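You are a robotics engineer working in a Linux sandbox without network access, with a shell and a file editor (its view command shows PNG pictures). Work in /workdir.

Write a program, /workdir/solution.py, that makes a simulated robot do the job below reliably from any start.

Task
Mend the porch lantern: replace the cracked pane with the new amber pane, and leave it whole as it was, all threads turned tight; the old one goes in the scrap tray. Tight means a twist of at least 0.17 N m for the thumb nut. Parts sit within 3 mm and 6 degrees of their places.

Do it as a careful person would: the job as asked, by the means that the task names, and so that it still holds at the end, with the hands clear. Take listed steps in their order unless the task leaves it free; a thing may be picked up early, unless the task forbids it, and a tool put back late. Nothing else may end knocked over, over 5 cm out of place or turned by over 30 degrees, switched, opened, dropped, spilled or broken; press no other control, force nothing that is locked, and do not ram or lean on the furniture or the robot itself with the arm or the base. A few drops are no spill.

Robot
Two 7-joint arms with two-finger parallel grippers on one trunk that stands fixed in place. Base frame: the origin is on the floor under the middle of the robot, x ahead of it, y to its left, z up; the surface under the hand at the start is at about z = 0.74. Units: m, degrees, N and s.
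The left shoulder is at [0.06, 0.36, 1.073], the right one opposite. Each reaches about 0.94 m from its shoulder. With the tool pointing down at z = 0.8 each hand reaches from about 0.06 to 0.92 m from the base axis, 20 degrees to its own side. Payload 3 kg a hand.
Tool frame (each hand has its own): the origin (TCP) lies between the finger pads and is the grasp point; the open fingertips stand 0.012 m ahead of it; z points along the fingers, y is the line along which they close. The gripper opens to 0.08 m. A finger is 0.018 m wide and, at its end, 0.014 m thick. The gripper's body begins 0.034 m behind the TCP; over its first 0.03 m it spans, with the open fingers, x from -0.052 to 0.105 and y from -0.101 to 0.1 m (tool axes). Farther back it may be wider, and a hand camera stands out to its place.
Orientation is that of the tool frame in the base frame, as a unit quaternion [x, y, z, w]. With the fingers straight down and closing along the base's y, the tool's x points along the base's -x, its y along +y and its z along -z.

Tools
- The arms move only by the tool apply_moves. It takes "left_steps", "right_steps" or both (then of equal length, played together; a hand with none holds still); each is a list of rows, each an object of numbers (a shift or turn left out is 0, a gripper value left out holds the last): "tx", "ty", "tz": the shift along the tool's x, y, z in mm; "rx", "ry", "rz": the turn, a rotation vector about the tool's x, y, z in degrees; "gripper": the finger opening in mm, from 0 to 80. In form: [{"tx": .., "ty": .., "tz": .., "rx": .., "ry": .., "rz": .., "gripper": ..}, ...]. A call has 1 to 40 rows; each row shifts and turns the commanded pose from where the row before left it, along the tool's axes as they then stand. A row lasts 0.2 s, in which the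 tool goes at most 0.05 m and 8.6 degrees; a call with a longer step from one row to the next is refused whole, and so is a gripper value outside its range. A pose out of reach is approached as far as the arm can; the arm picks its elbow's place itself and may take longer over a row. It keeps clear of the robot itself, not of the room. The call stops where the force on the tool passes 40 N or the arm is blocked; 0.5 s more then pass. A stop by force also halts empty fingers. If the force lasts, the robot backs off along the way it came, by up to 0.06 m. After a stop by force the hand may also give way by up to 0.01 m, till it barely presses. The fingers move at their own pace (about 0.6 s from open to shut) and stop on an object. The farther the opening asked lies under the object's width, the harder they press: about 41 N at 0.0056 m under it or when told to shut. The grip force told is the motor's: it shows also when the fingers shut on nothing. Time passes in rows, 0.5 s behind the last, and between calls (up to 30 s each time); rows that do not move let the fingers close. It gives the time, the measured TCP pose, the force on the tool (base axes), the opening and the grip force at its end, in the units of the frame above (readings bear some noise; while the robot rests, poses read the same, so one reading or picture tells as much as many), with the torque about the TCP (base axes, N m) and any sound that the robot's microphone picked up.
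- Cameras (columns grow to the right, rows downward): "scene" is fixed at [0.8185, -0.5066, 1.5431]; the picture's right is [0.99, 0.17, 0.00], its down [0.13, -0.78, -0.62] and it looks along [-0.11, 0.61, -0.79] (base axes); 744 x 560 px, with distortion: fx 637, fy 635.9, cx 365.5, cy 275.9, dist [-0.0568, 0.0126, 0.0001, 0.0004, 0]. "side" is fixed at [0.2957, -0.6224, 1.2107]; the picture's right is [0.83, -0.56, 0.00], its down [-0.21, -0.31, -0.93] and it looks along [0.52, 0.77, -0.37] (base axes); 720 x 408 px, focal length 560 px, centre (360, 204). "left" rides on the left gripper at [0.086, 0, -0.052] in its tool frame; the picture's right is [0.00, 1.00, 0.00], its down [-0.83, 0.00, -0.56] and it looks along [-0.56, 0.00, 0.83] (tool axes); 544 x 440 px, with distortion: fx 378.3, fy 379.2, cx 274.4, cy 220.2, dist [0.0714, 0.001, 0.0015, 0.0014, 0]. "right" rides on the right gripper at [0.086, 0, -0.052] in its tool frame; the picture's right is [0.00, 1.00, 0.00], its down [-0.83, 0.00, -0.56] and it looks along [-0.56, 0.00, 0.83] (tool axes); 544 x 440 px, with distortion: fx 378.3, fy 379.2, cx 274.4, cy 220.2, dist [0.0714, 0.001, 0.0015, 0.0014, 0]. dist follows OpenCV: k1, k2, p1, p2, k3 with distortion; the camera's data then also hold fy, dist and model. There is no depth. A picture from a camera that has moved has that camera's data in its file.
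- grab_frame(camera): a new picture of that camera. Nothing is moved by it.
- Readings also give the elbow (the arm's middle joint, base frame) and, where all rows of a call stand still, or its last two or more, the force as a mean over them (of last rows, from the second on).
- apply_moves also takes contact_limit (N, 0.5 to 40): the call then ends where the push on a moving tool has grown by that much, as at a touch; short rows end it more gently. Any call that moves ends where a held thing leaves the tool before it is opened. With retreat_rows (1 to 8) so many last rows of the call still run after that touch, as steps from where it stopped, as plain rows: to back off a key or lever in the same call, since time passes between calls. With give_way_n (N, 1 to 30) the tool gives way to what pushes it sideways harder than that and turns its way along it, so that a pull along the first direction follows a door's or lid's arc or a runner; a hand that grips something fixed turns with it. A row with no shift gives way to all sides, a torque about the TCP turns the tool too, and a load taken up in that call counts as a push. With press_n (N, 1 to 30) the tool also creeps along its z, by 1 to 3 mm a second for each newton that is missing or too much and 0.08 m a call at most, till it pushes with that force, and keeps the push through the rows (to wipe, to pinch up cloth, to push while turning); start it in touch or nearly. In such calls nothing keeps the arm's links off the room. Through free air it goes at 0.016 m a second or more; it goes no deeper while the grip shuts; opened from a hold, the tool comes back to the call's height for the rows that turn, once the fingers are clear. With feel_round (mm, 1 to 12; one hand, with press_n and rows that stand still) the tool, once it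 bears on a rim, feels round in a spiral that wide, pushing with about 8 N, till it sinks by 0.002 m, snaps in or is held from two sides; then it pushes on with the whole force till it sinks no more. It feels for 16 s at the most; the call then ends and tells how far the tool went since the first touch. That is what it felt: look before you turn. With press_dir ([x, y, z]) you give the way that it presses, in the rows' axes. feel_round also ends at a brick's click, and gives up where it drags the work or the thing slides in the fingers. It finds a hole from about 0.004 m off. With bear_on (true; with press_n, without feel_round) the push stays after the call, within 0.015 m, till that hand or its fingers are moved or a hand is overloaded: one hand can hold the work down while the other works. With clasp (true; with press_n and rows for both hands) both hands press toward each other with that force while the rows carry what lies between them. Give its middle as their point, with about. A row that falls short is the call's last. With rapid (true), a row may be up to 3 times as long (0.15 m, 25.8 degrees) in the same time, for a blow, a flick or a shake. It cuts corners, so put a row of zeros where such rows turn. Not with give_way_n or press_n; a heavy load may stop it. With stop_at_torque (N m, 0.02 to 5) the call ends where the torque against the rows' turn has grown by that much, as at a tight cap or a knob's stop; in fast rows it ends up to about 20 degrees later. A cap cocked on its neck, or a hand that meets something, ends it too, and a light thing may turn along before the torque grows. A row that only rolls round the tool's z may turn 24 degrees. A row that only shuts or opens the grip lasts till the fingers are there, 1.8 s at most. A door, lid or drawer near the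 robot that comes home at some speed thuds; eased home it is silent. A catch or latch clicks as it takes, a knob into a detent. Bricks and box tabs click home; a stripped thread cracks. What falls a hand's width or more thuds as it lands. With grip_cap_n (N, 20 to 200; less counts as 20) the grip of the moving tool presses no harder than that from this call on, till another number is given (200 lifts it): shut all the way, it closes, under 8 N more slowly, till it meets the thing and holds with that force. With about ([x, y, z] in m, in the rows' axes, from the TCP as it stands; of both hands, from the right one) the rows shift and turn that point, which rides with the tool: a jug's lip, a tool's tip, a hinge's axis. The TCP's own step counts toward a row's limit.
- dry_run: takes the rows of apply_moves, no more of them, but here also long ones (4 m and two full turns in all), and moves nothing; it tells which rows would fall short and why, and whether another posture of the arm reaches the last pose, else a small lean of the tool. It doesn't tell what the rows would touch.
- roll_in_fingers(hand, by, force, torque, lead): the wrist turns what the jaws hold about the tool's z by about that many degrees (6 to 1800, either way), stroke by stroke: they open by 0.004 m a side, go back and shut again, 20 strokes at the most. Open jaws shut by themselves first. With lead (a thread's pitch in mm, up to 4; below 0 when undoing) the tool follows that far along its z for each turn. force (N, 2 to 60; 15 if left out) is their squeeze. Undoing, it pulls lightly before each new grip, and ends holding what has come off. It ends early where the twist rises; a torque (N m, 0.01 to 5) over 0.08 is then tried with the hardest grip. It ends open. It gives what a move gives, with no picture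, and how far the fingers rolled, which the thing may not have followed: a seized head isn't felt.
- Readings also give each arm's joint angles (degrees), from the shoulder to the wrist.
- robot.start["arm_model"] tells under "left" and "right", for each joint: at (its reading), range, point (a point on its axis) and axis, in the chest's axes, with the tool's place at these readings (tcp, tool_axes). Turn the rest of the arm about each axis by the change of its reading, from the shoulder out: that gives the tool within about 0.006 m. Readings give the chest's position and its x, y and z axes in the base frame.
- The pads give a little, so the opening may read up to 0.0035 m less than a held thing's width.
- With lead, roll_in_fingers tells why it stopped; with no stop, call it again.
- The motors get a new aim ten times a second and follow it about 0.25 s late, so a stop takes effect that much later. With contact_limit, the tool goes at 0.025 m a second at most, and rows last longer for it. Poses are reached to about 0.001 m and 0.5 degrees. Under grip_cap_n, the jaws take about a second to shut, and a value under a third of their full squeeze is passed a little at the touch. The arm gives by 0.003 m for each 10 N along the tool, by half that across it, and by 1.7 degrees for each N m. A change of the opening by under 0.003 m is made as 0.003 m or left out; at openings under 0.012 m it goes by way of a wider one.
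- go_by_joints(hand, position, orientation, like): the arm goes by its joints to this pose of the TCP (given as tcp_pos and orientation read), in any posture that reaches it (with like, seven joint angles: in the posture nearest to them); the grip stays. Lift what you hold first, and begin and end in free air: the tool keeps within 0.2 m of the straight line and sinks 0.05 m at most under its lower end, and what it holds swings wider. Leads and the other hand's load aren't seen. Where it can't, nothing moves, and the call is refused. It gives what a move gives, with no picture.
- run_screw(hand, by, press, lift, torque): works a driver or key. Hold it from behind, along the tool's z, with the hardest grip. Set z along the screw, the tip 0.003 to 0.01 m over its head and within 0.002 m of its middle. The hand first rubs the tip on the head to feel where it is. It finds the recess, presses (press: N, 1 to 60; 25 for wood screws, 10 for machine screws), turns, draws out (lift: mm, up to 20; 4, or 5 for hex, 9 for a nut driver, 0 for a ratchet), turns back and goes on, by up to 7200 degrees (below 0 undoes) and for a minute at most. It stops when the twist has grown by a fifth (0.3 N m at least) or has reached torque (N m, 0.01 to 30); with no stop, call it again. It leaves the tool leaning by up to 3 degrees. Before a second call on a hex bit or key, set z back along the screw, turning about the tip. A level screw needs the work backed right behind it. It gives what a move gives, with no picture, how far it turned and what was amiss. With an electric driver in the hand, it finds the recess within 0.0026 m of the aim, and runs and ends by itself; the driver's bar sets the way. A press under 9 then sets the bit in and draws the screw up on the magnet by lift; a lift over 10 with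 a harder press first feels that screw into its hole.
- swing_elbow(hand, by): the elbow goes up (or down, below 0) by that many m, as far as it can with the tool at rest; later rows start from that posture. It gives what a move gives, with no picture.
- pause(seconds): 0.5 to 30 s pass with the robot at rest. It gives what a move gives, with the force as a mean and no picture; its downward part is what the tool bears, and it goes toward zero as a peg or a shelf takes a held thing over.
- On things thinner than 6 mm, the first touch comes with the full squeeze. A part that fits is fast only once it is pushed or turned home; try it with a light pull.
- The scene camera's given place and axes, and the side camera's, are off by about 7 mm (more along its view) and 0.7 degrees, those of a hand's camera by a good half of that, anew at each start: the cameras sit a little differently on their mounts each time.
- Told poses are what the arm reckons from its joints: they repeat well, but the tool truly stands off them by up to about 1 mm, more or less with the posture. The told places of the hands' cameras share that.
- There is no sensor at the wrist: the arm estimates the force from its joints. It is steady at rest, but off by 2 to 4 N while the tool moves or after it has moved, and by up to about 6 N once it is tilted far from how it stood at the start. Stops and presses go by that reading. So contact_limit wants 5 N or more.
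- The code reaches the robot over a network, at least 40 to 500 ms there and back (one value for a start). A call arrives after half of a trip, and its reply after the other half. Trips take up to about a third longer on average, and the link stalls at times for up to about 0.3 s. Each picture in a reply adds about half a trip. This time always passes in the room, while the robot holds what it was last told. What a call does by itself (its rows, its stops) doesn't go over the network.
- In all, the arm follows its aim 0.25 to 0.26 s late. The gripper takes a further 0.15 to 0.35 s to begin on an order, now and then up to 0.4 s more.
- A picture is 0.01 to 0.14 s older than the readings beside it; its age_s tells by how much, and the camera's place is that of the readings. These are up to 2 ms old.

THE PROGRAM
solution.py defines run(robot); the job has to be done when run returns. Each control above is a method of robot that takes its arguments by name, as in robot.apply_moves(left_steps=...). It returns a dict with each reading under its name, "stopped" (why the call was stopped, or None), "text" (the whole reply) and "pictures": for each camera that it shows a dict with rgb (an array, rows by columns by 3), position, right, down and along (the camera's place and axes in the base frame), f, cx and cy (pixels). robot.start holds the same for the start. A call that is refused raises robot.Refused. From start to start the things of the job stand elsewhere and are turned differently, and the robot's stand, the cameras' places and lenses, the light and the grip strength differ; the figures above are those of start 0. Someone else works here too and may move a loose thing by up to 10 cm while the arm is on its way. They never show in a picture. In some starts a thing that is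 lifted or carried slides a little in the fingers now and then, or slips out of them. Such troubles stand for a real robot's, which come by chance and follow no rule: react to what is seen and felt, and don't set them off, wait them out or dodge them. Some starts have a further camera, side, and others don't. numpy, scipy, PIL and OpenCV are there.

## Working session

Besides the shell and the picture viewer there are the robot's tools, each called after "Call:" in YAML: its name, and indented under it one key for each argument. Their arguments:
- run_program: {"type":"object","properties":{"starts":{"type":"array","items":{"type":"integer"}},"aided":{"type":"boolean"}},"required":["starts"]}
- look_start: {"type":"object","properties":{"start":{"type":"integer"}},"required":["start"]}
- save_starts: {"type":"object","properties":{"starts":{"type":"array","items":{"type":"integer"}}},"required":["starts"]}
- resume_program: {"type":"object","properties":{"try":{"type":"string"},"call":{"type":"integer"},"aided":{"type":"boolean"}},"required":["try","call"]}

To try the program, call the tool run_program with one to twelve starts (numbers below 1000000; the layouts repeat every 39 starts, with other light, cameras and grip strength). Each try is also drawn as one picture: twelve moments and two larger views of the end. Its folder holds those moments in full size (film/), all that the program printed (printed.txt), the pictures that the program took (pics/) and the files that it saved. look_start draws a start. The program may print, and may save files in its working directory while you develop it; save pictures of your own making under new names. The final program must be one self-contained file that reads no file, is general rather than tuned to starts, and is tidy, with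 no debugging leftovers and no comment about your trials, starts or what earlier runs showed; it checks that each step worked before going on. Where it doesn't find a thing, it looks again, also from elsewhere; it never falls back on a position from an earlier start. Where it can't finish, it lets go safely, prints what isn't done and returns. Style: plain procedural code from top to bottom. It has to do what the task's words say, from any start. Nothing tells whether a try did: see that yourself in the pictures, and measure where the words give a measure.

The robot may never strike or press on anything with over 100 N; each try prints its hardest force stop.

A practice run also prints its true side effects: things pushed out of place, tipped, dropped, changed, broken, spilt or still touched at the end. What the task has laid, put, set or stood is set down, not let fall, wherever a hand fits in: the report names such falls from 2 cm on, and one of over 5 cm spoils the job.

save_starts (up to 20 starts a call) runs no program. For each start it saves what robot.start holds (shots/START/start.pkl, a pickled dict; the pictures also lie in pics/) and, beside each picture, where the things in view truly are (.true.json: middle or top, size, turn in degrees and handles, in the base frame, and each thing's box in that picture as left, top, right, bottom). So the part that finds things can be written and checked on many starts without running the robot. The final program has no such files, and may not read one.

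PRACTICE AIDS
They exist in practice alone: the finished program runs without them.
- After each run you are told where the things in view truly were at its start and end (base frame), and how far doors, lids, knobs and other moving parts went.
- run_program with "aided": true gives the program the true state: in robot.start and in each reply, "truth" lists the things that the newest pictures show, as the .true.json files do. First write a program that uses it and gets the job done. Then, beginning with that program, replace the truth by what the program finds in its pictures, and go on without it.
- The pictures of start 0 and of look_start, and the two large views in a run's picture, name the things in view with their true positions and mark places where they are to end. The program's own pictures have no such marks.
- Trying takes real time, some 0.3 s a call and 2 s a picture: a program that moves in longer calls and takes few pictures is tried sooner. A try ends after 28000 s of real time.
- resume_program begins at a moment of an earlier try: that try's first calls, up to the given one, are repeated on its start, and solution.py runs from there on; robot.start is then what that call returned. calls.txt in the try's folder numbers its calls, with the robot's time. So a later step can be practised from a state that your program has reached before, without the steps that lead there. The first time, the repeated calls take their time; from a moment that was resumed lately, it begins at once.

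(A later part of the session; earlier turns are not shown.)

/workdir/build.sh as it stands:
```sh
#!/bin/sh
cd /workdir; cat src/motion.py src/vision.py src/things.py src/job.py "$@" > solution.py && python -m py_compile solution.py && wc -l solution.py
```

```bash
cd /workdir && sed -n '421,$p' src/job.py
```

```text
def start_nut(index):
    """Sets a nut on that stud and gives it its first turn. True if it then sits there."""
    fetch_nut()
    start = stroke_ends(stud_place(index, 0))[1]
    stud = None
    for _ in range(3):
        guess = stud_place(index, STUD_TOP)
        travel("left", at(guess, OVER_LANTERN), start)
        stud = see_stud(picture("left"), guess)
        if stud is not None or not holding("left"):
            break
        find_lantern("left")
    if stud is None and holding("left"):
        raise RuntimeError("a stud is not to be seen")
    if not holding("left") or not settle("left", at(stud, STUD_TOP + 0.024), start, within=0.0005) or not holding("left"):
        park_nut("left", state["nut"])
        return False
    move("left", at(stud, STUD_TOP + 0.006), start, contact_limit=8)
    if holding("left") and tool("left")[0][2] > STUD_TOP + 0.0135:
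        feel_round("left", 3)
    if holding("left"):
        shift("left", -0.002 * UP)
        spin("left", -90, 6)
    state["nut"] = stud[:2]
    if abs(lantern_turn()) > 20:
        raise RuntimeError("a nut has jammed on its stud")
    top = at(stud_place(index, 0), NUT_TOP + 0.006, 0)
    nut = see_nut(look("left", top, -90, 0.12), top)
    return nut is not None and apart(nut, top) < 0.004


def tighten(index):
    """Screws the nut down till the lantern turns along with it or the fingers keep slipping, both past the twist asked for."""
    start, stops = stroke_ends(stud_place(index, 0))[1], 0
    run_nut(grasp_nut_on_stud(index, NUT_TOP + 0.0058, start), -(THREAD - 90 - 120))
    lantern_turn()
    for _ in range(16):
        grasp_nut_on_stud(index, NUT_TOP, start - 90)
        shift("left", -0.003 * UP)
        stops += spin("left", -45, 3, stop_at_torque=0.22)
        spin("left", -20, 2)
        if lantern_turn() < -8 or stops > 7:
            top = at(stud_place(index, 0), NUT_TOP, 0)
            nut = see_nut(look("left", top, -90, 0.12), top, 0.0029)
            return nut is not None and nut[2] < NUT_TOP + 0.0015
    return False


def put_nuts_on():
    for index in (1, 0):
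        for _ in range(8):
            keep_lantern_near("left")
            if start_nut(index):
                break
            clear_roof()
        else:
            raise RuntimeError("a nut would not go on its stud")
        if not tighten(index):
            raise RuntimeError("a nut would not go tight on the roof")
        state["screwed"][index] = True


# The roof

def find_roof():
    """The roof on the lantern, seated or not, or on the table."""
    roof, lantern = state["roof"], state["lantern"]
    if apart(roof, lantern) < 0.13:
        found = see_roof(look("right", lantern, 0, 0.2), at(lantern, POST_TOP + 0.006, roof[3]), 0.006)
        if found is not None:
            return found
    return seek("right", see_roof, at(roof, TABLE, roof[3]), "the roof")


def park_roof():
    place = state["roof place"]
    outward = handy_yaw("right", place, bearing(place, state["lantern"]))
    for _ in range(7):
        roof = state["roof"] = find_roof()
        if roof[2] < TABLE + 0.01 and apart(roof, place) < 0.02:
            return
        yaw = outward if roof[2] > TABLE + 0.01 else handy_yaw("right", roof, bearing(roof, state["lantern"]))
        if grasp_knob("right", roof, yaw) is not None:
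            if shift("right", 0.02 * UP, step=0.005) and not holding("right"):
                let_go("right", 64)
                continue
            set_down("right", at(place, TABLE + KNOB), outward, 64)
            state["roof"] = at(tool("right")[0], TABLE, roof[3] + tool("right")[1] - yaw)
    raise RuntimeError("the roof could not be set aside")


def take_roof_off():
    keep_lantern_near("right")
    state["roof"] = state["lantern"]
    state["roof place"] = free_place("right", state["work"][:2] + (-0.08, -0.185), 0.08, state["lantern"])
    park_roof()
    state["roofed"] = False


def roof_is_seated(roof):
    if abs(roof[2] - POST_TOP) > 0.002:
        return False
    state["lantern"] = at(roof, POST_TOP, wrap(roof[3], state["lantern"][3], 180))
    for index in (0, 1):
        stud = stud_place(index, STUD_TOP)
        if see_stud(look("right", stud, 90, 0.12, 20), stud) is None:
            return False
    return True


def put_roof_on():
    for _ in range(6):
        roof = state["roof"] = find_roof()
        if roof_is_seated(roof):
            state["roofed"] = True
            return
        lantern = find_lantern("right") if roof[2] < TABLE + 0.01 else state["lantern"]
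        first = handy_yaw("right", roof, bearing(roof, lantern)) if roof[2] < TABLE + 0.01 else 90
        roof = grasp_knob("right", roof, first)
        if roof is None:
            continue
        twist = roof[3] - first
        yaw = wrap(lantern[3] - twist, first, 180)
        travel("right", at(lantern, OVER_LANTERN), yaw)
        here = tool("right")[0]
        state["roof"] = at(here, POST_TOP, yaw + twist)
        if holding("right"):
            gripped = at(here, here[2] - KNOB, tool("right")[1] + twist)
            held = see_held_roof(picture("right"), gripped)
            held = gripped if held is None else held
            goal = lantern[:3] + here - held[:3]
            yaw = tool("right")[1] + wrap(lantern[3] - held[3], 0, 180)
            if settle("right", goal + 0.018 * UP, yaw, within=0.0005):
                move("right", goal - 0.004 * UP, yaw, contact_limit=8)
                if holding("right") and tool("right")[0][2] > goal[2] + 0.004:
                    feel_round("right", 4)
        if holding("right") and tool("right")[0][2] > goal[2] + 0.016:
            shift("right", -0.04 * UP, contact_limit=8)
        let_go("right", 64)
    raise RuntimeError("the roof would not go on")


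# A pane that has slipped out of the fingers

def find_loose_pane(guess, cracked):
    """The middle and axes of the cracked or the whole pane outside the lantern, on which two looks agree."""
    lantern = state["lantern"]
    walls = [lantern + (0, 0, 0, state["side"] + yaw) for yaw in (-90, 0, 90)]
    views = [(guess, -90), (guess, 90)] + [(lantern[:3] + distance * heading(angle), yaw) for distance, angle, yaw in (
        (0.1, 0, 180), (0.25, 0, 0), (0.34, -50, 0), (0.25, 60, 0), (0.13, 180, 0), (0.2, -90, 90), (0.14, 90, -90))]
    for place, yaw in views:
        view = look(nearest_hand(place), at(place, TABLE), yaw, 0.36, 18)
        for pane in sorted(see_loose_panes(view, walls), key=lambda pane: apart(pane, guess)):
            normal = rotation(pane[3:])[:, 2]
            facing = bearing(normal * np.sign(normal @ (view["position"] - pane[:3])), (0, 0))
            if abs(normal[2]) > 0.8:
                facing = bearing(pane, lantern) if apart(pane, lantern) < 0.22 else 0
            view = look(nearest_hand(pane), pane, facing, 0.25)
            for seen in see_loose_panes(view, walls):
                axes = rotation(seen[3:])
                cracks = see_cracks(view, seen[:3], axes[:, 0], axes[:, 1], 0.36)
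                if np.linalg.norm((seen - pane)[:3]) < 0.015 and cracks is not None and (cracks > CRACKED / 3) == cracked:
                    return seen[:3], axes
    raise RuntimeError("the dropped pane is not to be seen")


def tip_pane_over(middle, axes):
    """Pinches the top of a pane that stands or leans, and lets it tip over where there is room."""
    lantern = state["lantern"][:3]
    yaw = wrap(bearing((0, 0), axes[:, 2]) + 90, bearing(middle, lantern), 180)
    hand = nearest_hand(middle) if apart(middle, lantern) > 0.25 else "left" if wrap(yaw) < 0 else "right"
    rim = middle + PANE_RIM @ axes.T
    ahead, aside, _ = ((lantern - rim) @ turn(yaw)).T
    heights = np.maximum(rim[:, 2] - 0.012, np.where((ahead > 0.115) | (np.abs(aside) > 0.17), TABLE, STUD_TOP - 0.032))
    best = np.argmax(4 * rim[:, 2] - 3 * heights - 0.1 * apart(rim.T, middle))
    yaw = handy_yaw(hand, middle, yaw, 360 if apart(middle, lantern) < 0.25 else 180)
    travel(hand, at(rim[best], OVER_LANTERN), yaw, 30)
    move(hand, at(rim[best], heights[best]), yaw, contact_limit=7)
    if 0.001 < grip(hand, 0) < 0.007:
        place = lantern + 0.22 * heading(0)
        shift(hand, 0.04 * UP, step=0.005)
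        move(hand, at(place, tool(hand)[0][2]), yaw, step=0.015, contact_limit=7)
        move(hand, at(place, TABLE + 0.06), handy_yaw(hand, place, 90, 180), contact_limit=6)
        grip(hand, 14)
        shift(hand, 0.04 * heading(0), step=0.004)
    let_go(hand, 30)
    return tool(hand)[0]


def slide_pane(start, goal, yaw, swing=0.0, opening=70):
    """Presses the spread fingertips on the pane at the start and draws it to the goal."""
    hand = nearest_hand((start[:2] + goal[:2]) / 2)
    yaw = handy_yaw(hand, start, yaw)
    if not travel(hand, at(start, TABLE + 0.075), yaw, opening):
        move(hand, at(start, TABLE + 0.008), yaw, contact_limit=6)
        last = mid_yaw(hand, goal) + np.clip(yaw + swing - mid_yaw(hand, goal), -155, 155)
        move(hand, at(goal, tool(hand)[0][2]), last, step=0.008, press_n=8)
    shift(hand, 0.03 * UP)


def slide_pane_on(pane, spot):
    """Draws the flat pane one stretch on its way round the lantern to the spot, turning it. Gives where it should be then."""
    lantern, lane = state["lantern"][:3], spot[:3] + (0.1, 0.075, 0)
    distance, angle, swing = apart(pane, lantern), wrap(bearing(lantern, pane), 80), wrap(spot[3] - pane[3], 0, 180)
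    start, yaw = pane[:3], angle + 180
    if apart(pane, lane) < 0.14 and abs(swing) < 25:
        goal = spot
    elif apart(pane, lane) < 0.03:
        goal = lane + (0.03, 0.1, 0)
    elif angle < -35:
        goal = lane
    elif distance > 0.24:
        goal, yaw, swing = lantern + 0.215 * heading(max(angle - 10, -20)), angle, 0.0
    else:
        next_angle = max(angle - 40, -42)
        goal, swing = lantern + 0.165 * heading(next_angle), next_angle - angle
        start = lantern + max(distance, 0.135) * heading(angle)
    slide_pane(start, goal[:2] + start[:2] - pane[:2], yaw, swing, 70 if apart(start, pane) < 0.005 else 24)
    return goal


def scoop_pane(pane):
    """Grips the pane by the end that hangs over the table's edge and holds it upright. Gives its foot in the tool's frame."""
    inward, yaw, level = heading(wrap(pane[3], 90, 180)), wrap(pane[3] - 90, 0, 180), np.array([-90.0, 0, 0])
    end = at(pane, TABLE + 0.0025) - (PANE_H / 2 - 0.022) * inward
    travel("right", end - 0.05 * inward + 0.2 * UP, yaw, 30)
    move("right", end - 0.05 * inward + 0.13 * UP, yaw, level)
    if not move("right", end - 0.05 * inward, yaw, level, contact_limit=10) and settle("right", end - 0.045 * inward, yaw, level):
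        move("right", end, yaw, level, contact_limit=8)
        if not 0.001 < grip("right", 0) < 0.005:
            grip("right", 30)
            shift("right", -0.05 * inward)
    shift("right", 0.02 * UP, step=0.005)
    here = tool("right")[0]
    move("right", at(here + 0.09 * inward * holding("right"), LOW_WITH_PANE), yaw)
    move("right", at(end + (0.1, 0.11, 0), LOW_WITH_PANE), yaw, step=0.03)
    return np.array([0, 0, PANE_H - 0.022])


def pick_up_pane(guess, cracked):
    """Leaves the dropped pane in the right hand. It is too wide for the jaws, so it is slid over the table's edge first."""
    spot = at(state["home"][:2] - (0.25, 0.4), TABLE, 80)
    view = look("right", spot[:3] - (0.05, 0, 0), -90, 0.27, 15)
    spot[1] = see_table_edge(view, spot[:3] - (0.05, 0, 0)) + PANE_H / 2 - 0.042
    pane = None
    for _ in range(16):
        if pane is None:
            guess, axes = find_loose_pane(guess, cracked)
            normal = axes[:, 2] * np.sign(axes[2, 2])
            if apart(guess, state["tray"]) < 0.035 and normal[2] > 0.9:
                return None
            if normal[2] < 0.75:
                guess = tip_pane_over(guess, axes)
                continue
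            if normal[2] < 0.985:
                downhill = bearing((0, 0), normal)
                slide_pane(guess + 0.02 * heading(downhill), guess + 0.08 * heading(downhill), downhill + 180, opening=40)
                continue
        elif apart(pane, spot) < 0.007 and abs(wrap(pane[3] - spot[3], 0, 180)) < 9:
            return scoop_pane(pane)
        else:
            guess = slide_pane_on(pane, spot)
        facing = bearing(guess, state["lantern"]) if apart(guess, state["lantern"]) < 0.22 else 0
        pane = see_flat_pane(look(nearest_hand(guess), at(guess, TABLE), facing, 0.25, 20), guess)
    raise RuntimeError("the dropped pane could not be picked up")


# The panes

def held_pane(hand, foot):
    """The middle of the held pane's lower edge in the tool's frame; foot is where it was at the grip."""
    position, yaw, _ = tool(hand)
    for aside in (0.0, 0.03, -0.03, 0.06):
        if aside and holding(hand):
            move(hand, position + aside * heading(0), yaw)
        here, yaw_now, lean = tool(hand)
        sight = see_pane_tip(picture(hand), here, pointing_down(yaw_now, lean)) if holding(hand) else None
        if sight is not None:
            camera, way = sight
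            corner = camera + way * (foot[0] + PANE_W / 2 - camera[0]) / way[0]
            if not corner[2] > foot[2] + 0.006:
                corner = camera + way * (foot[2] - camera[2]) / way[2]
            return corner - (PANE_W / 2, 0, 0)
    return None


def lay_in_tray(hand, tray, length):
    """Stands the held pane on the tray's floor and lets it sink back on one finger till it lies flat."""
    ahead = heading(wrap(tray[3], 0, 180))
    yaw, lean = handy_yaw(hand, tray, tray[3] + 90, 180), np.array([15.0, 0, 0])
    if pointing_down(yaw, lean)[:, 2] @ ahead < 0:
        lean = -lean
    along = pointing_down(yaw, lean)[:, 2]
    across = np.cos(np.radians(15)) * ahead + np.sin(np.radians(15)) * UP
    foot = at(tray, TABLE + 0.004) + 0.067 * ahead
    for rise, options in ((0.04, {"step": 0.02}), (-0.006, {"contact_limit": 8})):
        if holding(hand):
            move(hand, foot - length * along + rise * UP, yaw, lean, **options)
    if not holding(hand):
        return
    grip(hand, 14)
    move(hand, foot - 0.098 * along, yaw, lean, step=0.006)
    grip(hand, 70)
    for slope in np.radians([40, 50, 60, 70, 78]):
        top = foot + PANE_H * (np.cos(slope) * UP - np.sin(slope) * ahead)
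        move(hand, top + 0.033 * across + 0.006 * along, yaw, lean, step=0.006)
    shift(hand, -0.008 * ahead, step=0.002)
    shift(hand, 0.08 * UP)


def lies_in_tray(hand, tray):
    view = look(hand, tray, 0, 0.28)
    floor = patch(view, tray[:3] + 0.006 * UP, heading(tray[3]), heading(tray[3] + 90), (0.077, 0.062), 0.002)[0]
    return warm_share(floor) > 0.38


def seated_pane(hand):
    """The share of dark lines in the pane that sits in the slots, or None if none does."""
    find_lantern(hand)
    view, cracks = inspect_pane(hand)
    top = pane_place(state["lantern"], SEAT + PANE_H) + (0, 0, 0, 90)
    seen = see_pane_top(view, [top])
    return cracks if seen is not None and abs((seen - top)[:3] @ heading(top[3] + 90)) < 0.002 else None


def take_old_pane():
    """Draws the cracked pane out of its slots. Gives the middle of its lower edge in the tool's frame."""
    def hold(lantern):
        pane = pane_place(lantern, SEAT + PANE_H - 0.018)
        return pane[:3], handy_yaw("right", pane, pane[3] + 90, 180), UPRIGHT

    if grasp("right", see_frame, state["lantern"], hold, 24, (0.001, 0.005), 0.1) is not None:
        shift("right", (OVER_WITH_PANE - tool("right")[0][2]) * UP, step=0.008)
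    return np.array([0, 0, PANE_H - 0.018])


def scrap_old_pane():
    hand, lost_at = "right", state["lantern"]
    tray = state["tray"] = seek(hand, see_tray, at(state["home"][:2] + (0.02, -0.22), TABLE, 0), "the scrap tray")
    for _ in range(7):
        cracks = seated_pane(hand)
        if cracks is not None and cracks < CRACKED:
            raise RuntimeError("the cracked pane is not where it was")
        foot = pick_up_pane(lost_at, True) if cracks is None else take_old_pane()
        for before in (0.14, 0.0):
            if holding(hand):
                over = at(tray[:3] - before * heading(wrap(tray[3], 0, 180)), LOW_WITH_PANE)
                move(hand, over, handy_yaw(hand, tray, tray[3] + 90, 180), step=0.03)
        if holding(hand):
            seen = see_tray(picture(hand), tray)
            tray = state["tray"] = seek(hand, see_tray, tray, "the scrap tray") if seen is None else seen
            seen = held_pane(hand, foot)
            lay_in_tray(hand, tray, foot[2] + 0.01 if seen is None else seen[2])
        lost_at = tool(hand)[0]
        let_go(hand, 70)
        if lies_in_tray(hand, tray):
            return
    raise RuntimeError("the cracked pane is not in the tray")


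def take_new_pane():
    """Draws the new pane out of its stand. Gives the middle of its lower edge in the tool's frame."""
    def hold(pane):
        yaw = wrap(pane[3], 0, 180)
        lean = np.array([pane[4] * np.sign(heading(yaw) @ heading(pane[3])), 0, 0])
        return pane[:3] + 0.024 * pointing_down(yaw, lean)[:, 2], yaw, lean

    for _ in range(5):
        pane = state["new pane"] = seek("left", see_new_pane, state["new pane"], "the new pane")
        pane = grasp("left", see_new_pane, pane, hold, 30, (0.001, 0.005), 0.075)
        if pane is not None:
            position, yaw, lean = tool("left")
            axes = pointing_down(yaw, lean)
            foot = (pane[:3] - position) @ axes + (0, 0, PANE_H)
            shift("left", -0.06 * axes[:, 2], step=0.008)
            return foot
    raise RuntimeError("the new pane could not be taken from its stand")


def regrip_pane(hand, length):
    """Stands the held pane on the table to set it straight and grips it anew. Gives its foot in the tool's frame."""
    place = state["lantern"][:3] + 0.22 * heading(0)
    yaw = handy_yaw(hand, place, 90, 180)
    if not travel(hand, at(place, TABLE + length + 0.03), yaw):
        move(hand, at(place, TABLE + length - 0.008), yaw, contact_limit=8)
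    if holding(hand):
        grip(hand, 13)
        settle(hand, at(place, TABLE + PANE_H - 0.024), yaw)
        grip(hand, 0)
        length = tool(hand)[0][2] - TABLE
        shift(hand, 0.04 * UP)
    return np.array([np.nan, 0, length])


def lower_into_slots(hand, foot):
    """Lines the held pane up with its slots and lowers it to its seat. False if it catches on the way."""
    for height, descend in ((STUD_TOP + 0.03, False), (POST_TOP + 0.005, True)):
        for checked in (False, True):
            slot = pane_place(state["lantern"], height)
            yaw = handy_yaw(hand, slot, slot[3] - 90, 180)
            goal = slot[:3] - pointing_down(yaw) @ foot
            if descend and not checked and move(hand, goal, yaw, contact_limit=7):
                return False
            if not settle(hand, goal, yaw, within=0.0004) or not holding(hand):
                return False
            if not checked:
                seen = see_frame(picture(hand), state["lantern"])
                if seen is None or apart(seen, state["lantern"]) > 0.008:
                    return False
                state["lantern"] = seen
    shift(hand, -0.007 * UP, step=0.002)
    wiggle = [(0, 1), (0, -1), (0, -1), (0, 1), (1, 1), (0, -1), (0, -1), (-1, 0), (-1, 0), (0, 1), (0, 1), (1, -1)]
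    play(hand, [{"tx": along, "ty": 1.6 * across} for along, across in wiggle])
    if shift(hand, -0.012 * UP, contact_limit=7):
        return False
    shift(hand, (max(SEAT + foot[2] - 0.002, STUD_TOP - 0.032) - tool(hand)[0][2]) * UP, contact_limit=12)
    return True


def fit_new_pane():
    state["new pane"] = at(state["home"][:2] + (0, 0.16), TABLE + 0.127, 0)
    find_lantern("left")
    hand, foot = "left", take_new_pane()
    for _ in range(9):
        slot = pane_place(state["lantern"], OVER_WITH_PANE)
        if holding(hand):
            move(hand, slot[:3] - 0.085 * heading(slot[3]), handy_yaw(hand, slot, slot[3] - 90, 180), step=0.03)
        seen = held_pane(hand, foot)
        if (seen is None or not lower_into_slots(hand, seen)) and holding(hand):
            shift(hand, (OVER_WITH_PANE - tool(hand)[0][2]) * UP, step=0.008)
            find_lantern(hand)
            foot = regrip_pane(hand, foot[2] if seen is None else seen[2])
            continue
        lost_at = tool(hand)[0]
        let_go(hand, 24)
        if seated_pane(hand) is not None:
            return
        if see_new_pane(look("left", state["new pane"], 0, 0.17), state["new pane"]) is not None:
            hand, foot = "left", take_new_pane()
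        else:
            hand, foot = "right", pick_up_pane(lost_at, False)
    raise RuntimeError("the new pane would not go into its slots")


# The job

def withdraw():
    """Sets down whatever is still held and takes both hands clear."""
    for hand in sorted(REST, key=lambda name: name != state["working"]):
        if holding(hand):
            shift(hand, (TABLE + 0.012 - tool(hand)[0][2]) * UP, contact_limit=8)
            let_go(hand, reading(hand, "gripper_width") * 1000 + 12)
        rest(hand)


def run(robot):
    state.clear()
    state.update(robot=robot, now=robot.start, mounts={}, shut={"left": False, "right": False}, working=None,
                 lantern=np.array([0.72, 0.05, POST_TOP, 0.0]), roofed=True, screwed=[True, True], parked=[])
    steps = [bring_lantern_near, find_cracked_pane, take_nuts_off, take_roof_off, scrap_old_pane,
             fit_new_pane, put_roof_on, put_nuts_on, put_lantern_back]
    try:
        while steps:
            steps[0]()
            steps.pop(0)
        print("The lantern is mended.")
    except (RuntimeError, robot.Refused) as trouble:
        print(f"Stopped, as {trouble}. Not done:", ", ".join(step.__name__.replace("_", " ") for step in steps))
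    withdraw()
```

```bash
cd /workdir && for f in wrap.py res.py inject.py lg.sh vt.py pk.py; do echo "=== $f"; cat dev/$f; done; ls runs | tail -30; du -sh runs; df -h /workdir | tail -1
```

```text
=== wrap.py


# ---- development logging ----
import pickle, sys, time, traceback
def log(*a):
    with open('log.txt','a') as f: print(*a,file=f)
def _fmt(x):
    if isinstance(x,np.ndarray): return '['+' '.join(('%.4f'%v if abs(v)<2 else '%.1f'%v) for v in x.ravel()[:9])+']'
    if isinstance(x,(list,tuple)): return '('+','.join(_fmt(v) for v in x)+')'
    if isinstance(x,dict): return 'view'
    if isinstance(x,(float,np.floating)): return '%.4g'%x
    return getattr(x,'__name__',str(x))
_D={'depth':0,'n':0,'truth':None}
def _truth(p,names):
    ts=[t for t in _D['truth'] or [] if t['name'] in names and 'centre' in t]
    if not ts or p is None: return ''
    t=min(ts,key=lambda t:apart(t['centre'],p))
    return ' T:%s d%s z%.3f y%.0f t%s'%(t['name'].split()[-1],np.round((p[:2]-t['centre'][:2])*1000,1).tolist(),t['centre'][2],t['yaw'],t['tilt'])
def picture(hand):
    r=state['robot'].grab_frame(camera=hand); _D['n']+=1; _D['truth']=r.get('truth'); f=sys._getframe(1)
    while f.f_code.co_name in('look','w','grasp','seek'): f=f.f_back
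    pickle.dump({**state['now'],**r,'mount':state['mounts'].get(hand),'state':{k:v for k,v in state.items() if k not in('robot','now')}},open('%03d_%s.pkl'%(_D['n'],f.f_code.co_name),'wb'))
    return developed(r['pictures'][hand],state['mounts'].get(hand))
_NAMES={'see_flat_pane':['amber pane','cracked pane'],'see_held_roof':['lantern roof'],'see_roof':['lantern roof'],'see_frame':['lantern frame'],'see_tray':['scrap tray'],'see_new_pane':['amber pane'],'see_nut':['thumb nut']}
def _wrap(name,enter):
    g=globals()[name]
    def w(*a,**k):
        ind=' '*_D['depth']
        if enter: log(ind+'> %s t%.0f'%(name,state['now']['clock']),*[_fmt(x) for x in a])
        _D['depth']+=1; _D['q']=''
        try: r=g(*a,**k)
        finally: _D['depth']-=1
        if r is not None or not enter: log(ind+'%s #%d %s%s'%(name,_D['n'],_fmt(r),_D['q'] if not enter else '')+(_truth(r,_NAMES[name]) if name in _NAMES else ''))
        return r
    w.__name__=name; globals()[name]=w
_match=match
def match(*a,**k):
    r=_match(*a,**k); _D['q']=' q%.2f'%r[1]; return r
_play=play
def play(hand,rows,**o):
    r=_play(hand,rows,**o); n=state['now']; snd=[l for l in n['text'].split('\n') if 'sound' in l]
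    if r or snd or 'feel_round' in o: log(' '*_D['depth']+'! t%.0f %s %s y%.0f w%s'%(n['clock'],hand[0],_fmt(tool(hand)[0]),tool(hand)[1],reading(hand,'gripper_width')),(n['stopped'] or 'feel'*('feel_round' in o)).split('): ')[-1][:52],*snd)
    return r
for _n in 'seated_pane see_flat_pane see_loose_panes see_table_edge see_held_roof see_roof see_frame see_tray see_new_pane see_nut see_stud see_nuts_on see_cracks see_pane_top solve_mount free_place held_pane lies_in_tray set_down'.split(): _wrap(_n,False)
for _n in 'bring_lantern_near find_cracked_pane take_nuts_off take_roof_off scrap_old_pane fit_new_pane put_roof_on put_nuts_on put_lantern_back move_lantern calibrate unscrew lantern_turn lift_nut_off run_nut clear_roof fetch_nut centre_nut turn_nut_over roll_nut start_nut tighten regrip_pane lower_into_slots lay_in_tray take_new_pane withdraw park_roof pick_up_pane find_loose_pane slide_pane scoop_pane tip_pane_over take_old_pane'.split(): _wrap(_n,True)
_spin=spin
def spin(hand,deg,rate=24.0,**o):
    a=reading(hand,'ft_torque')[2]; y=tool(hand)[1]; r=_spin(hand,deg,rate,**o)
    if rate<=8: log(' '*_D['depth']+'spin %.0f of %.0f Tz %.3f > %.3f Fz %.1f'%(tool(hand)[1]-y,deg,a,reading(hand,'ft_torque')[2],reading(hand,'wrist_force')[2]))
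    return r
_straighten=straighten
def straighten(hand):
    a=reading(hand,'joint angles'); t=state['now']['clock']; p=tool(hand)[0]; _straighten(hand); b=reading(hand,'joint angles')
    if state['now']['clock']>t: log(' '*_D['depth']+'straighten',hand[0],'%.1fs'%(state['now']['clock']-t),np.round(a).astype(int),np.round(b).astype(int),np.round((tool(hand)[0]-p)*1000),state['now']['stopped'] or '')
_grasp=grasp
def grasp(hand,*a):
    r=_grasp(hand,*a); log(' '*_D['depth']+'grasp %s t%.0f %s w%s'%('ok' if r is not None else 'MISS',state['now']['clock'],_fmt(tool(hand)[0]),reading(hand,'gripper_width'))); return r
_run=run
def run(robot):
    t=time.process_time()
    try: _run(robot)
    except Exception: print(traceback.format_exc()[-700:])
    print('clock',state['now']['clock'],'pics',_D['n'],'cpu %.0f'%(time.process_time()-t))
=== res.py
"""res.py RUN PIC 'python body'  -> builds solution.py that restores the state saved with picture PIC and runs the body; prints the call number"""
import sys,glob,pickle,re,os,numpy as np
run,n,body=sys.argv[1],int(sys.argv[2]),sys.argv[3]
d=pickle.load(open(glob.glob('runs/%s/%03d_*.pkl'%(run,n))[0],'rb'))
calls=[l.split() for l in open('runs/%s/calls.txt'%run)]
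g=[c for c in calls if len(c)>3 and c[3]=='grab_frame']
first=pickle.load(open(sorted(glob.glob('runs/%s/[0-9]*.pkl'%run))[0],'rb'))
c=min(g,key=lambda c:abs(float(c[1])-d['clock']-0.2))
np.set_printoptions(precision=8)
src='''

from numpy import array
def run(robot):
    state.clear()
    state.update(%r)
    state.update(robot=robot, now=robot.pause(seconds=0.5))
    try:
%s
        print("ok")
    except (RuntimeError, robot.Refused) as trouble:
        print("Stopped", trouble)
'''%(d.get('state',{}),'\n'.join('        '+l for l in body.split('\n')))
open('/tmp/res_body.py','w').write(src)
os.system('./build.sh /tmp/res_body.py dev/wrap.py '+' '.join(sys.argv[4:]))
print('call',c[:2],'clock',d['clock'])
=== inject.py


# ---- development: open the fingers once at a chosen point of a pane's way, to practise the recovery ----
_move=move
def move(hand,position,yaw=None,lean=UPRIGHT,step=0.04,opening=None,**o):
    f=sys._getframe(1); names=[]
    while f: names.append(f.f_code.co_name); f=f.f_back
    for d in DROPS:
        if d[0] in names[:2] and holding(hand) and reading(hand,'gripper_width')<0.006:
            d[1]-=1
            if d[1]==0:
                here,y0,l0=tool(hand); a=d[2]; y1=y0 if yaw is None else yaw
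                _p=globals()['play']
                def pl(h,rows,**k):
                    n=max(int(round(a*len(rows))),1); rows=rows[:n]+[{}]*3; rows[max(n-2,0)]=dict(rows[max(n-2,0)],gripper=25); return _p(h,rows)
                globals()['play']=pl; _move(hand,position,yaw,lean,step); globals()['play']=_p
                state['shut'][hand]=False; log('INJECTED DROP',d,_fmt(tool(hand)[0])); return True
    return _move(hand,position,yaw,lean,step,opening,**o)
_flp=find_loose_pane
def find_loose_pane(g,c):
    try: return _flp(g,c)
    finally: log('   truth',[(t['name'][:5],t['centre'],t['tilt'],t['foot_top_z']) for t in _D['truth'] or [] if t['name'] in('amber pane','cracked pane') and 'centre' in t and abs(t['centre'][2]-0.817)>0.001])
=== lg.sh
#!/bin/sh
# condensed log: only stops, misses, None, step headers
for f in "$@"; do echo "== $f"; grep -E '^>|!|MISS|None|False|held_pane|regrip|clear_roof|tip_nut|lantern_turn #.* -?[0-9]{2,}\.' runs/$f/log.txt | sed 's/the force on the tool changed.*/F/; s/the torque grew.*/TQ/' | cut -c1-110; done
=== vt.py
import sys,glob,pickle,time,numpy as np,cv2
exec(open('src/motion.py').read()); exec(open('src/vision.py').read()); exec(open('src/things.py').read())
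np.set_printoptions(precision=2,suppress=True,linewidth=200)
def load(f,mount=np.zeros(6)):
    d=pickle.load(open(f,'rb')); h,p=list(d['pictures'].items())[0]
    return developed(p,mount),d,h
def tr(d,name): return [t for t in d['truth'] if t['name']==name and 'centre' in t]
def draw(view,outl,sc=1.0,txt=''):
    im=np.clip(255*(np.clip(view['rgb'],0,255)/255)**0.75,0,255).astype(np.uint8)[:,:,::-1]; im=cv2.resize(im,None,fx=sc,fy=sc,interpolation=cv2.INTER_CUBIC)
    if outl is not None:
        m=edges(view,outl,2); ok=m[2]&(np.abs(misses(view,outl,m))<1)
        for p,o in zip(project(view,outl[:,:3]),ok):
            if np.abs(p).max()<2000: cv2.circle(im,tuple(((p+0.5)*sc*16-8).astype(int)),int(16*max(1,sc/2)),(0,255,0) if o else (0,0,255),-1,cv2.LINE_AA,4)
    cv2.putText(im,txt,(4,14),0,0.45,(0,255,255),1); return im
def sheet(ims,n,out='v/a.png'):
    while len(ims)%n: ims.append(ims[0]*0)
    cv2.imwrite(out,np.vstack([np.hstack(ims[i:i+n]) for i in range(0,len(ims),n)]))
def tpose(t,dz): return np.array([*t['centre'][:2],t['centre'][2]-dz,t['yaw']+90.])
def calib(run,ROOF,verbose=False):
    fs=sorted(glob.glob(run+'/*_mend.pkl'))[3:]; M={}
    for h in('left','right'):
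        L=[load(f) for f in fs]; L=[l for l in L if l[2]==h]
        if not L: continue
        T=tpose(tr(L[0][1],'lantern roof')[0],0.027)
        ps=[match(l[0],ROOF,T,0.012,4,0.004)[0] for l in L]
        m,p=solve_mount([l[0] for l in L],ROOF,ps,np.zeros(6)); M[h]=m; M[h+'p']=p
        if verbose:
            e=np.array([fit(mounted(l[0],m),ROOF,p,0.004)[0]-p for l in L])*[1000,1000,1000,1]
            print(run[5:],h[0],m*[1000,1000,1000,1,1,1],'err',(p-T)[[0,1,3]]*[1000,1000,1],'scatter',np.abs(e).max(0))
    return M
def mm_off(v,O,reach=5):
    m=edges(v,O,reach); n=np.cross(O[:,3:6],UP); g=((project(v,O[:,:3]+0.001*n)-project(v,O[:,:3]))*m[1]).sum(1)
    return np.where(m[2],-misses(v,O,m)/g,np.nan)
MM=pickle.load(open('dev/mounts.pkl','rb'))
def loadc(f):
    v,d,h=load(f); return mounted(v,MM[f.rsplit('/',1)[0],h]),d,h
def L(f):
    if '*' in f: f=sorted(glob.glob(f))[0]
    d=pickle.load(open(f,'rb')); h,p=list(d['pictures'].items())[0]
    return developed(p,d['mount']),d,h
def P(run,n): return L('runs/%s/%03d_*.pkl'%(run,n))
=== pk.py
import sys,cv2,numpy as np,pickle
out=sys.argv[1]; n=int(sys.argv[2]); sc=float(sys.argv[3]); ims=[]
for f in sys.argv[4:]:
    d=pickle.load(open(f,'rb')); im=list(d['pictures'].values())[0]['rgb'][:,:,::-1]
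    im=cv2.resize(im,(int(544*sc),int(440*sc)),interpolation=cv2.INTER_CUBIC if sc>1 else cv2.INTER_AREA)
    cv2.putText(im,f.split('/')[-1][:-4],(5,18),0,0.55,(0,255,255),1); ims.append(im)
while len(ims)%n: ims.append(ims[0]*0)
cv2.imwrite(out,np.vstack([np.hstack(ims[i:i+n]) for i in range(0,len(ims),n)]))
019_start16
019_start17
019_start18
019_start19
019_start20
019_start21
019_start22
020_start21
021_start17
022_start17
023_start17
024_start17
025_start17
026_start17
027_start17
028_start17
029_start17
029_start2
029_start21
029_start24
030_start21
031_start21
032_start24
033_start24
034_start24
035_start24
036_start24
037_start24
038_start24
039_start17
4.9G	runs
/dev/vda        252G  6.5G   75G   8% /
```

```bash
cd /workdir && cp -r src src_v040 && ./build.sh dev/wrap.py
```

```text
1555 solution.py
```

Call:
run_program:
  starts: [23,25,26,27,28,29]
  aided: true

```text
start 23: the program ran to its end; ended at 1309 s after 705 calls; force stops 0; side effects: none; picture: runs/040_start23/film.png
truly, at the start (base frame, m): amber pane middle [0.725, 0.192, 0.807], turned -15.0 degrees; amber pane middle [0.678, -0.051, 0.817], turned 0.0 degrees; amber pane middle [0.724, -0.005, 0.817], turned 90.0 degrees; amber pane middle [0.678, 0.041, 0.817], turned -180.0 degrees; lantern roof middle [0.678, -0.005, 0.905], turned -90.0 degrees; thumb nut middle [0.632, 0.041, 0.889], turned -90.0 degrees; thumb nut middle [0.724, -0.051, 0.889], turned -90.0 degrees; cracked pane middle [0.632, -0.005, 0.817], turned -90.0 degrees; scrap tray top [0.708, -0.24, 0.744], turned -90.0 degrees; pane stand middle [0.726, 0.195, 0.755], turned -15.0 degrees; pine blank middle [0.698, 0.283, 0.749], turned 0.0 degrees; aluminum fence middle [0.698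, 0.367, 0.766], turned 0.0 degrees; lantern frame middle [0.678, -0.005, 0.815], turned -90.0 degrees; stop peg middle [0.658, 0.418, 0.767], turned -90.0 degrees; peg holder middle [0.698, 0.39, 0.75], turned -90.0 degrees; scrap tray middle [0.708, -0.24, 0.752], turned -90.0 degrees
truly, at the end (base frame, m): amber pane middle [0.632, -0.003, 0.817], turned 89.0 degrees; amber pane middle [0.724, -0.004, 0.817], turned 90.0 degrees; amber pane middle [0.678, 0.043, 0.817], turned 180.0 degrees; lantern roof middle [0.677, -0.003, 0.905], turned -90.0 degrees; thumb nut middle [0.632, 0.043, 0.889], turned 112.0 degrees; thumb nut middle [0.723, -0.05, 0.889], turned 68.0 degrees; cracked pane middle [0.725, -0.241, 0.745], turned 90.0 degrees; scrap tray top [0.708, -0.24, 0.744], turned -90.0 degrees
The lantern is mended.
clock 1308.6 pics 113 cpu 122

start 25: the program ran to its end; ended at 1377 s after 716 calls; force stops 0; side effects: none; picture: runs/040_start25/film.png
truly, at the start (base frame, m): amber pane middle [0.587, 0.176, 0.807], turned 33.0 degrees; amber pane middle [0.678, -0.001, 0.817], turned 0.0 degrees; amber pane middle [0.678, 0.091, 0.817], turned -180.0 degrees; lantern roof middle [0.678, 0.045, 0.905], turned -90.0 degrees; thumb nut middle [0.632, 0.091, 0.889], turned -90.0 degrees; thumb nut middle [0.724, -0.001, 0.889], turned -90.0 degrees; cracked pane middle [0.632, 0.045, 0.817], turned -90.0 degrees; scrap tray top [0.708, -0.19, 0.744], turned -90.0 degrees; pane stand middle [0.585, 0.178, 0.755], turned 33.0 degrees; scrap tray middle [0.708, -0.19, 0.752], turned -90.0 degrees; aluminum fence middle [0.698, 0.417, 0.766], turned 0.0 degrees; pine blank middle [0.698, 0.333, 0.749], turned 0.0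 degrees; stop peg middle [0.658, 0.468, 0.767], turned -90.0 degrees; lantern frame middle [0.678, 0.045, 0.815], turned -90.0 degrees; peg holder middle [0.698, 0.44, 0.75], turned -90.0 degrees; star knob middle [0.57, 0.545, 0.752], turned 90.0 degrees
truly, at the end (base frame, m): amber pane middle [0.633, 0.046, 0.817], turned 90.0 degrees; amber pane middle [0.679, -0.001, 0.817], turned 0.0 degrees; lantern roof middle [0.679, 0.046, 0.905], turned -90.0 degrees; thumb nut middle [0.633, 0.092, 0.889], turned 71.0 degrees; thumb nut middle [0.725, 0.0, 0.889], turned 47.0 degrees; cracked pane middle [0.725, -0.192, 0.745], turned 90.0 degrees; scrap tray top [0.708, -0.19, 0.744], turned -90.0 degrees
The lantern is mended.
clock 1377.0 pics 121 cpu 135

start 26: the program ran to its end; ended at 1345 s after 693 calls; force stops 0; side effects: none; picture: runs/040_start26/film.png
truly, at the start (base frame, m): amber pane middle [0.711, 0.171, 0.807], turned 23.0 degrees; amber pane middle [0.678, -0.051, 0.817], turned 0.0 degrees; amber pane middle [0.724, -0.005, 0.817], turned 90.0 degrees; amber pane middle [0.678, 0.041, 0.817], turned -180.0 degrees; lantern roof middle [0.678, -0.005, 0.905], turned -90.0 degrees; thumb nut middle [0.632, 0.041, 0.889], turned -90.0 degrees; thumb nut middle [0.724, -0.051, 0.889], turned -90.0 degrees; cracked pane middle [0.632, -0.005, 0.817], turned -90.0 degrees; scrap tray top [0.708, -0.24, 0.744], turned -90.0 degrees; aluminum fence middle [0.698, 0.367, 0.766], turned 0.0 degrees; pine blank middle [0.698, 0.283, 0.749], turned 0.0 degrees; stop peg middle [0.658, 0.418, 0.767], turned -90.0 degrees; pane stand middle [0.71, 0.174, 0.755], turned 23.0 degrees; peg holder middle [0.698, 0.39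, 0.75], turned -90.0 degrees; stop peg middle [0.738, 0.418, 0.767], turned -90.0 degrees; scrap tray middle [0.708, -0.24, 0.752], turned -90.0 degrees
truly, at the end (base frame, m): amber pane middle [0.632, -0.006, 0.817], turned 91.0 degrees; amber pane middle [0.724, -0.005, 0.817], turned 90.0 degrees; amber pane middle [0.677, 0.041, 0.817], turned -180.0 degrees; lantern roof middle [0.678, -0.005, 0.905], turned -90.0 degrees; thumb nut middle [0.631, 0.04, 0.889], turned 86.0 degrees; thumb nut middle [0.724, -0.051, 0.889], turned 30.0 degrees; cracked pane middle [0.725, -0.24, 0.745], turned 90.0 degrees; scrap tray top [0.708, -0.24, 0.744], turned -90.0 degrees
The lantern is mended.
clock 1344.6 pics 115 cpu 121

start 27: the program ran to its end; ended at 1290 s after 709 calls; force stops 0; side effects: none; picture: runs/040_start27/film.png
truly, at the start (base frame, m): amber pane middle [0.71, 0.124, 0.807], turned -14.0 degrees; amber pane middle [0.728, -0.101, 0.817], turned 0.0 degrees; amber pane middle [0.728, -0.009, 0.817], turned -180.0 degrees; lantern roof middle [0.728, -0.055, 0.905], turned -90.0 degrees; thumb nut middle [0.682, -0.009, 0.889], turned -90.0 degrees; thumb nut middle [0.774, -0.101, 0.889], turned -90.0 degrees; cracked pane middle [0.682, -0.055, 0.817], turned -90.0 degrees; scrap tray top [0.758, -0.29, 0.744], turned -90.0 degrees; pane stand middle [0.711, 0.127, 0.755], turned -14.0 degrees; pine blank middle [0.748, 0.233, 0.749], turned 0.0 degrees; aluminum fence middle [0.748, 0.317, 0.766], turned 0.0 degrees
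truly, at the end (base frame, m): amber pane middle [0.681, -0.055, 0.817], turned 90.0 degrees; lantern roof middle [0.728, -0.054, 0.905], turned -89.0 degrees; thumb nut middle [0.681, -0.008, 0.889], turned 117.0 degrees; thumb nut middle [0.774, -0.1, 0.889], turned 49.0 degrees; cracked pane middle [0.776, -0.292, 0.745], turned 90.0 degrees; scrap tray top [0.758, -0.29, 0.744], turned -90.0 degrees; star knob middle [0.62, 0.445, 0.752], turned 90.0 degrees
The lantern is mended.
clock 1290.3 pics 114 cpu 121

start 28: the program ran to its end; ended at 1442 s after 735 calls; force stops 0; side effects: none; picture: runs/040_start28/film.png
truly, at the start (base frame, m): amber pane middle [0.606, 0.276, 0.807], turned -26.0 degrees; amber pane middle [0.678, 0.049, 0.817], turned 0.0 degrees; amber pane middle [0.678, 0.141, 0.817], turned -180.0 degrees; lantern roof middle [0.678, 0.095, 0.905], turned -90.0 degrees; thumb nut middle [0.632, 0.141, 0.889], turned -90.0 degrees; thumb nut middle [0.724, 0.049, 0.889], turned -90.0 degrees; cracked pane middle [0.632, 0.095, 0.817], turned -90.0 degrees; scrap tray top [0.708, -0.14, 0.744], turned -90.0 degrees; pane stand middle [0.607, 0.279, 0.755], turned -26.0 degrees; aluminum fence middle [0.698, 0.467, 0.766], turned 0.0 degrees; pine blank middle [0.698, 0.383, 0.749], turned 0.0 degrees; stop peg middle [0.658, 0.518, 0.767], turned -90.0 degrees; scrap tray middle [0.708, -0.14, 0.752], turned -90.0 degrees; peg holder middle [0.698, 0.49, 0.75], turned -90.0 degrees; stop peg middle [0.738, 0.518, 0.767], turned -90.0 degrees; lantern frame middle [0.678, 0.095, 0.815], turned -90.0 degrees
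truly, at the end (base frame, m): amber pane middle [0.632, 0.096, 0.817], turned 91.0 degrees; amber pane middle [0.679, 0.051, 0.817], turned 0.0 degrees; lantern roof middle [0.679, 0.097, 0.905], turned -90.0 degrees; thumb nut middle [0.632, 0.142, 0.889], turned 86.0 degrees; thumb nut middle [0.725, 0.051, 0.889], turned 55.0 degrees; cracked pane middle [0.725, -0.14, 0.745], turned 90.0 degrees; scrap tray top [0.708, -0.14, 0.744], turned -90.0 degrees; star knob middle [0.57, 0.595, 0.752], turned 90.0 degrees; stop peg middle [0.658, 0.518, 0.767], turned -90.0 degrees
The lantern is mended.
clock 1442.0 pics 121 cpu 127

start 29: the program ran to its end; ended at 1521 s after 713 calls; force stops 0; side effects: none; picture: runs/040_start29/film.png
truly, at the start (base frame, m): amber pane middle [0.689, 0.236, 0.807], turned 6.0 degrees; amber pane middle [0.728, 0.049, 0.817], turned 0.0 degrees; amber pane middle [0.728, 0.141, 0.817], turned -180.0 degrees; lantern roof middle [0.728, 0.095, 0.905], turned -90.0 degrees; thumb nut middle [0.682, 0.141, 0.889], turned -90.0 degrees; thumb nut middle [0.774, 0.049, 0.889], turned -90.0 degrees; cracked pane middle [0.682, 0.095, 0.817], turned -90.0 degrees; scrap tray top [0.758, -0.14, 0.744], turned -90.0 degrees; pane stand middle [0.689, 0.239, 0.755], turned 6.0 degrees; lantern frame middle [0.728, 0.095, 0.815], turned -90.0 degrees; scrap tray middle [0.758, -0.14, 0.752], turned -90.0 degrees; pine blank middle [0.748, 0.383, 0.749], turned 0.0 degrees; aluminum fence middle [0.748, 0.467, 0.766], turned 0.0 degrees
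truly, at the end (base frame, m): amber pane middle [0.683, 0.094, 0.817], turned 89.0 degrees; amber pane middle [0.73, 0.14, 0.817], turned 179.0 degrees; lantern roof middle [0.73, 0.094, 0.905], turned -90.0 degrees; thumb nut middle [0.684, 0.14, 0.889], turned 98.0 degrees; thumb nut middle [0.775, 0.047, 0.889], turned 59.0 degrees; cracked pane middle [0.775, -0.141, 0.745], turned 90.0 degrees; scrap tray top [0.758, -0.14, 0.744], turned -90.0 degrees; star knob middle [0.62, 0.595, 0.752], turned 90.0 degrees
The lantern is mended.
clock 1521.0 pics 119 cpu 133
```

```bash
cd /workdir && for s in 23 25 26 27 28 29; do echo "== $s"; grep -E 'left the tool|MISS|None|False|regrip|clear_roof|sound|seated_pane' runs/040_start$s/log.txt | grep -v 'see_stud' | cut -c1-130; done; grep -nE '^> ' runs/040_start23/log.txt; ls runs/040_start23/*.pkl | sed 's/.*\///' | sed -n '45,75p' | tr '\n' ' '
```

```text
== 23
 seated_pane #54 0.1286
   see_pane_top #60 None
   see_pane_top #60 None
   see_pane_top #60 None
   see_pane_top #60 None
   see_pane_top #60 None
   see_pane_top #60 None
   see_pane_top #61 None
   see_pane_top #61 None
   see_pane_top #61 None
   see_pane_top #61 None
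   see_pane_top #61 None
   see_pane_top #61 None
   see_pane_top #62 None
 seated_pane #67 0
== 25
 seated_pane #52 0.1228
   see_pane_top #58 None
   see_pane_top #58 None
   see_pane_top #58 None
   see_pane_top #58 None
   see_pane_top #58 None
   see_pane_top #58 None
   see_pane_top #59 None
   see_pane_top #59 None
   see_pane_top #59 None
   see_pane_top #59 None
   see_pane_top #59 None
   see_pane_top #60 None
  see_new_pane #60 None
  grasp MISS t638 [0.6647 0.4262 0.9172] w0.0301
   see_pane_top #61 None
  see_new_pane #61 None
   see_pane_top #62 None
   see_pane_top #62 None
  see_new_pane #62 None
  see_new_pane #63 None
  see_new_pane #64 None
   see_pane_top #65 None
   see_pane_top #65 None
   see_pane_top #65 None
   see_pane_top #65 None
   see_pane_top #65 None
  see_new_pane #65 None
   see_pane_top #66 None
   see_pane_top #67 None
 seated_pane #73 0
== 26
  ! t375 l [0.4321 0.2156 0.7665] y-0 w0.0 the held thing left the tool; the commanded pose is 
 set_down #38 False
 > clear_roof t378
 seated_pane #55 0.1141
   see_pane_top #61 None
   see_pane_top #61 None
   see_pane_top #61 None
   see_pane_top #61 None
   see_pane_top #61 None
   see_pane_top #61 None
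   see_pane_top #61 None
 seated_pane #68 0
== 27
 seated_pane #54 0.1359
   see_pane_top #60 None
   see_pane_top #60 None
   see_pane_top #60 None
   see_pane_top #60 None
   see_pane_top #60 None
   see_pane_top #61 None
   see_pane_top #61 None
   see_pane_top #61 None
 seated_pane #66 0
== 28
 seated_pane #52 0.1233
   see_pane_top #58 None
   see_pane_top #58 None
   see_pane_top #58 None
   see_pane_top #58 None
   see_pane_top #58 None
   see_pane_top #58 None
   see_pane_top #58 None
   see_pane_top #59 None
   see_pane_top #59 None
  see_new_pane #59 None
   see_pane_top #60 None
   see_pane_top #61 None
   see_pane_top #61 None
   see_pane_top #61 None
   see_pane_top #62 None
   see_pane_top #62 None
   see_pane_top #62 None
 seated_pane #67 0
  ! t1116 l [0.4337 0.3126 0.8465] y-47 w0.0 the held thing left the tool; the commanded pose is 
 start_nut #95 False
 > clear_roof t1116
== 29
 seated_pane #52 0.1016
   see_pane_top #58 None
   see_pane_top #58 None
   see_pane_top #58 None
   see_pane_top #58 None
   see_pane_top #58 None
   see_pane_top #58 None
   see_pane_top #58 None
   see_pane_top #59 None
   see_pane_top #59 None
   see_pane_top #59 None
   see_pane_top #59 None
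   see_pane_top #59 None
  see_new_pane #60 None
  grasp MISS t732 [0.7142 0.4760 0.9183] w0.03
   see_pane_top #61 None
   see_pane_top #61 None
   see_pane_top #61 None
  see_new_pane #61 None
   see_pane_top #62 None
   see_pane_top #62 None
   see_pane_top #62 None
  see_new_pane #62 None
  see_new_pane #63 None
   see_pane_top #64 None
  see_new_pane #64 None
   see_pane_top #65 None
   see_pane_top #65 None
   see_pane_top #65 None
  see_new_pane #65 None
   see_pane_top #66 None
   see_pane_top #66 None
   see_pane_top #66 None
   see_pane_top #67 None
   see_pane_top #67 None
   see_pane_top #67 None
   see_pane_top #67 None
   see_pane_top #67 None
   see_pane_top #67 None
   see_pane_top #67 None
   see_pane_top #67 None
   see_pane_top #67 None
   see_pane_top #67 None
   see_pane_top #68 None
 seated_pane #73 0
1:> bring_lantern_near t0
20:> find_cracked_pane t162
32:> take_nuts_off t227
70:> take_roof_off t531
80:> scrap_old_pane t579
95:> fit_new_pane t639
142:> put_roof_on t713
154:> put_nuts_on t774
257:> put_lantern_back t1230
267:> withdraw t1299
045_grasp_nut_on_stud.pkl 046_lift_nut_off.pkl 047_find_lantern.pkl 048_free_place.pkl 049_find_roof.pkl 050_grasp_knob.pkl 051_find_roof.pkl 052_scrap_old_pane.pkl 053_find_lantern.pkl 054_inspect_pane.pkl 055_take_old_pane.pkl 056_scrap_old_pane.pkl 057_held_pane.pkl 058_lies_in_tray.pkl 059_find_lantern.pkl 060_take_new_pane.pkl 061_take_new_pane.pkl 062_take_new_pane.pkl 063_held_pane.pkl 064_lower_into_slots.pkl 065_lower_into_slots.pkl 066_find_lantern.pkl 067_inspect_pane.pkl 068_find_roof.pkl 069_find_lantern.pkl 070_grasp_knob.pkl 071_put_roof_on.pkl 072_find_roof.pkl 073_roof_is_seated.pkl 074_roof_is_seated.pkl 075_find_lantern.pkl 
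```

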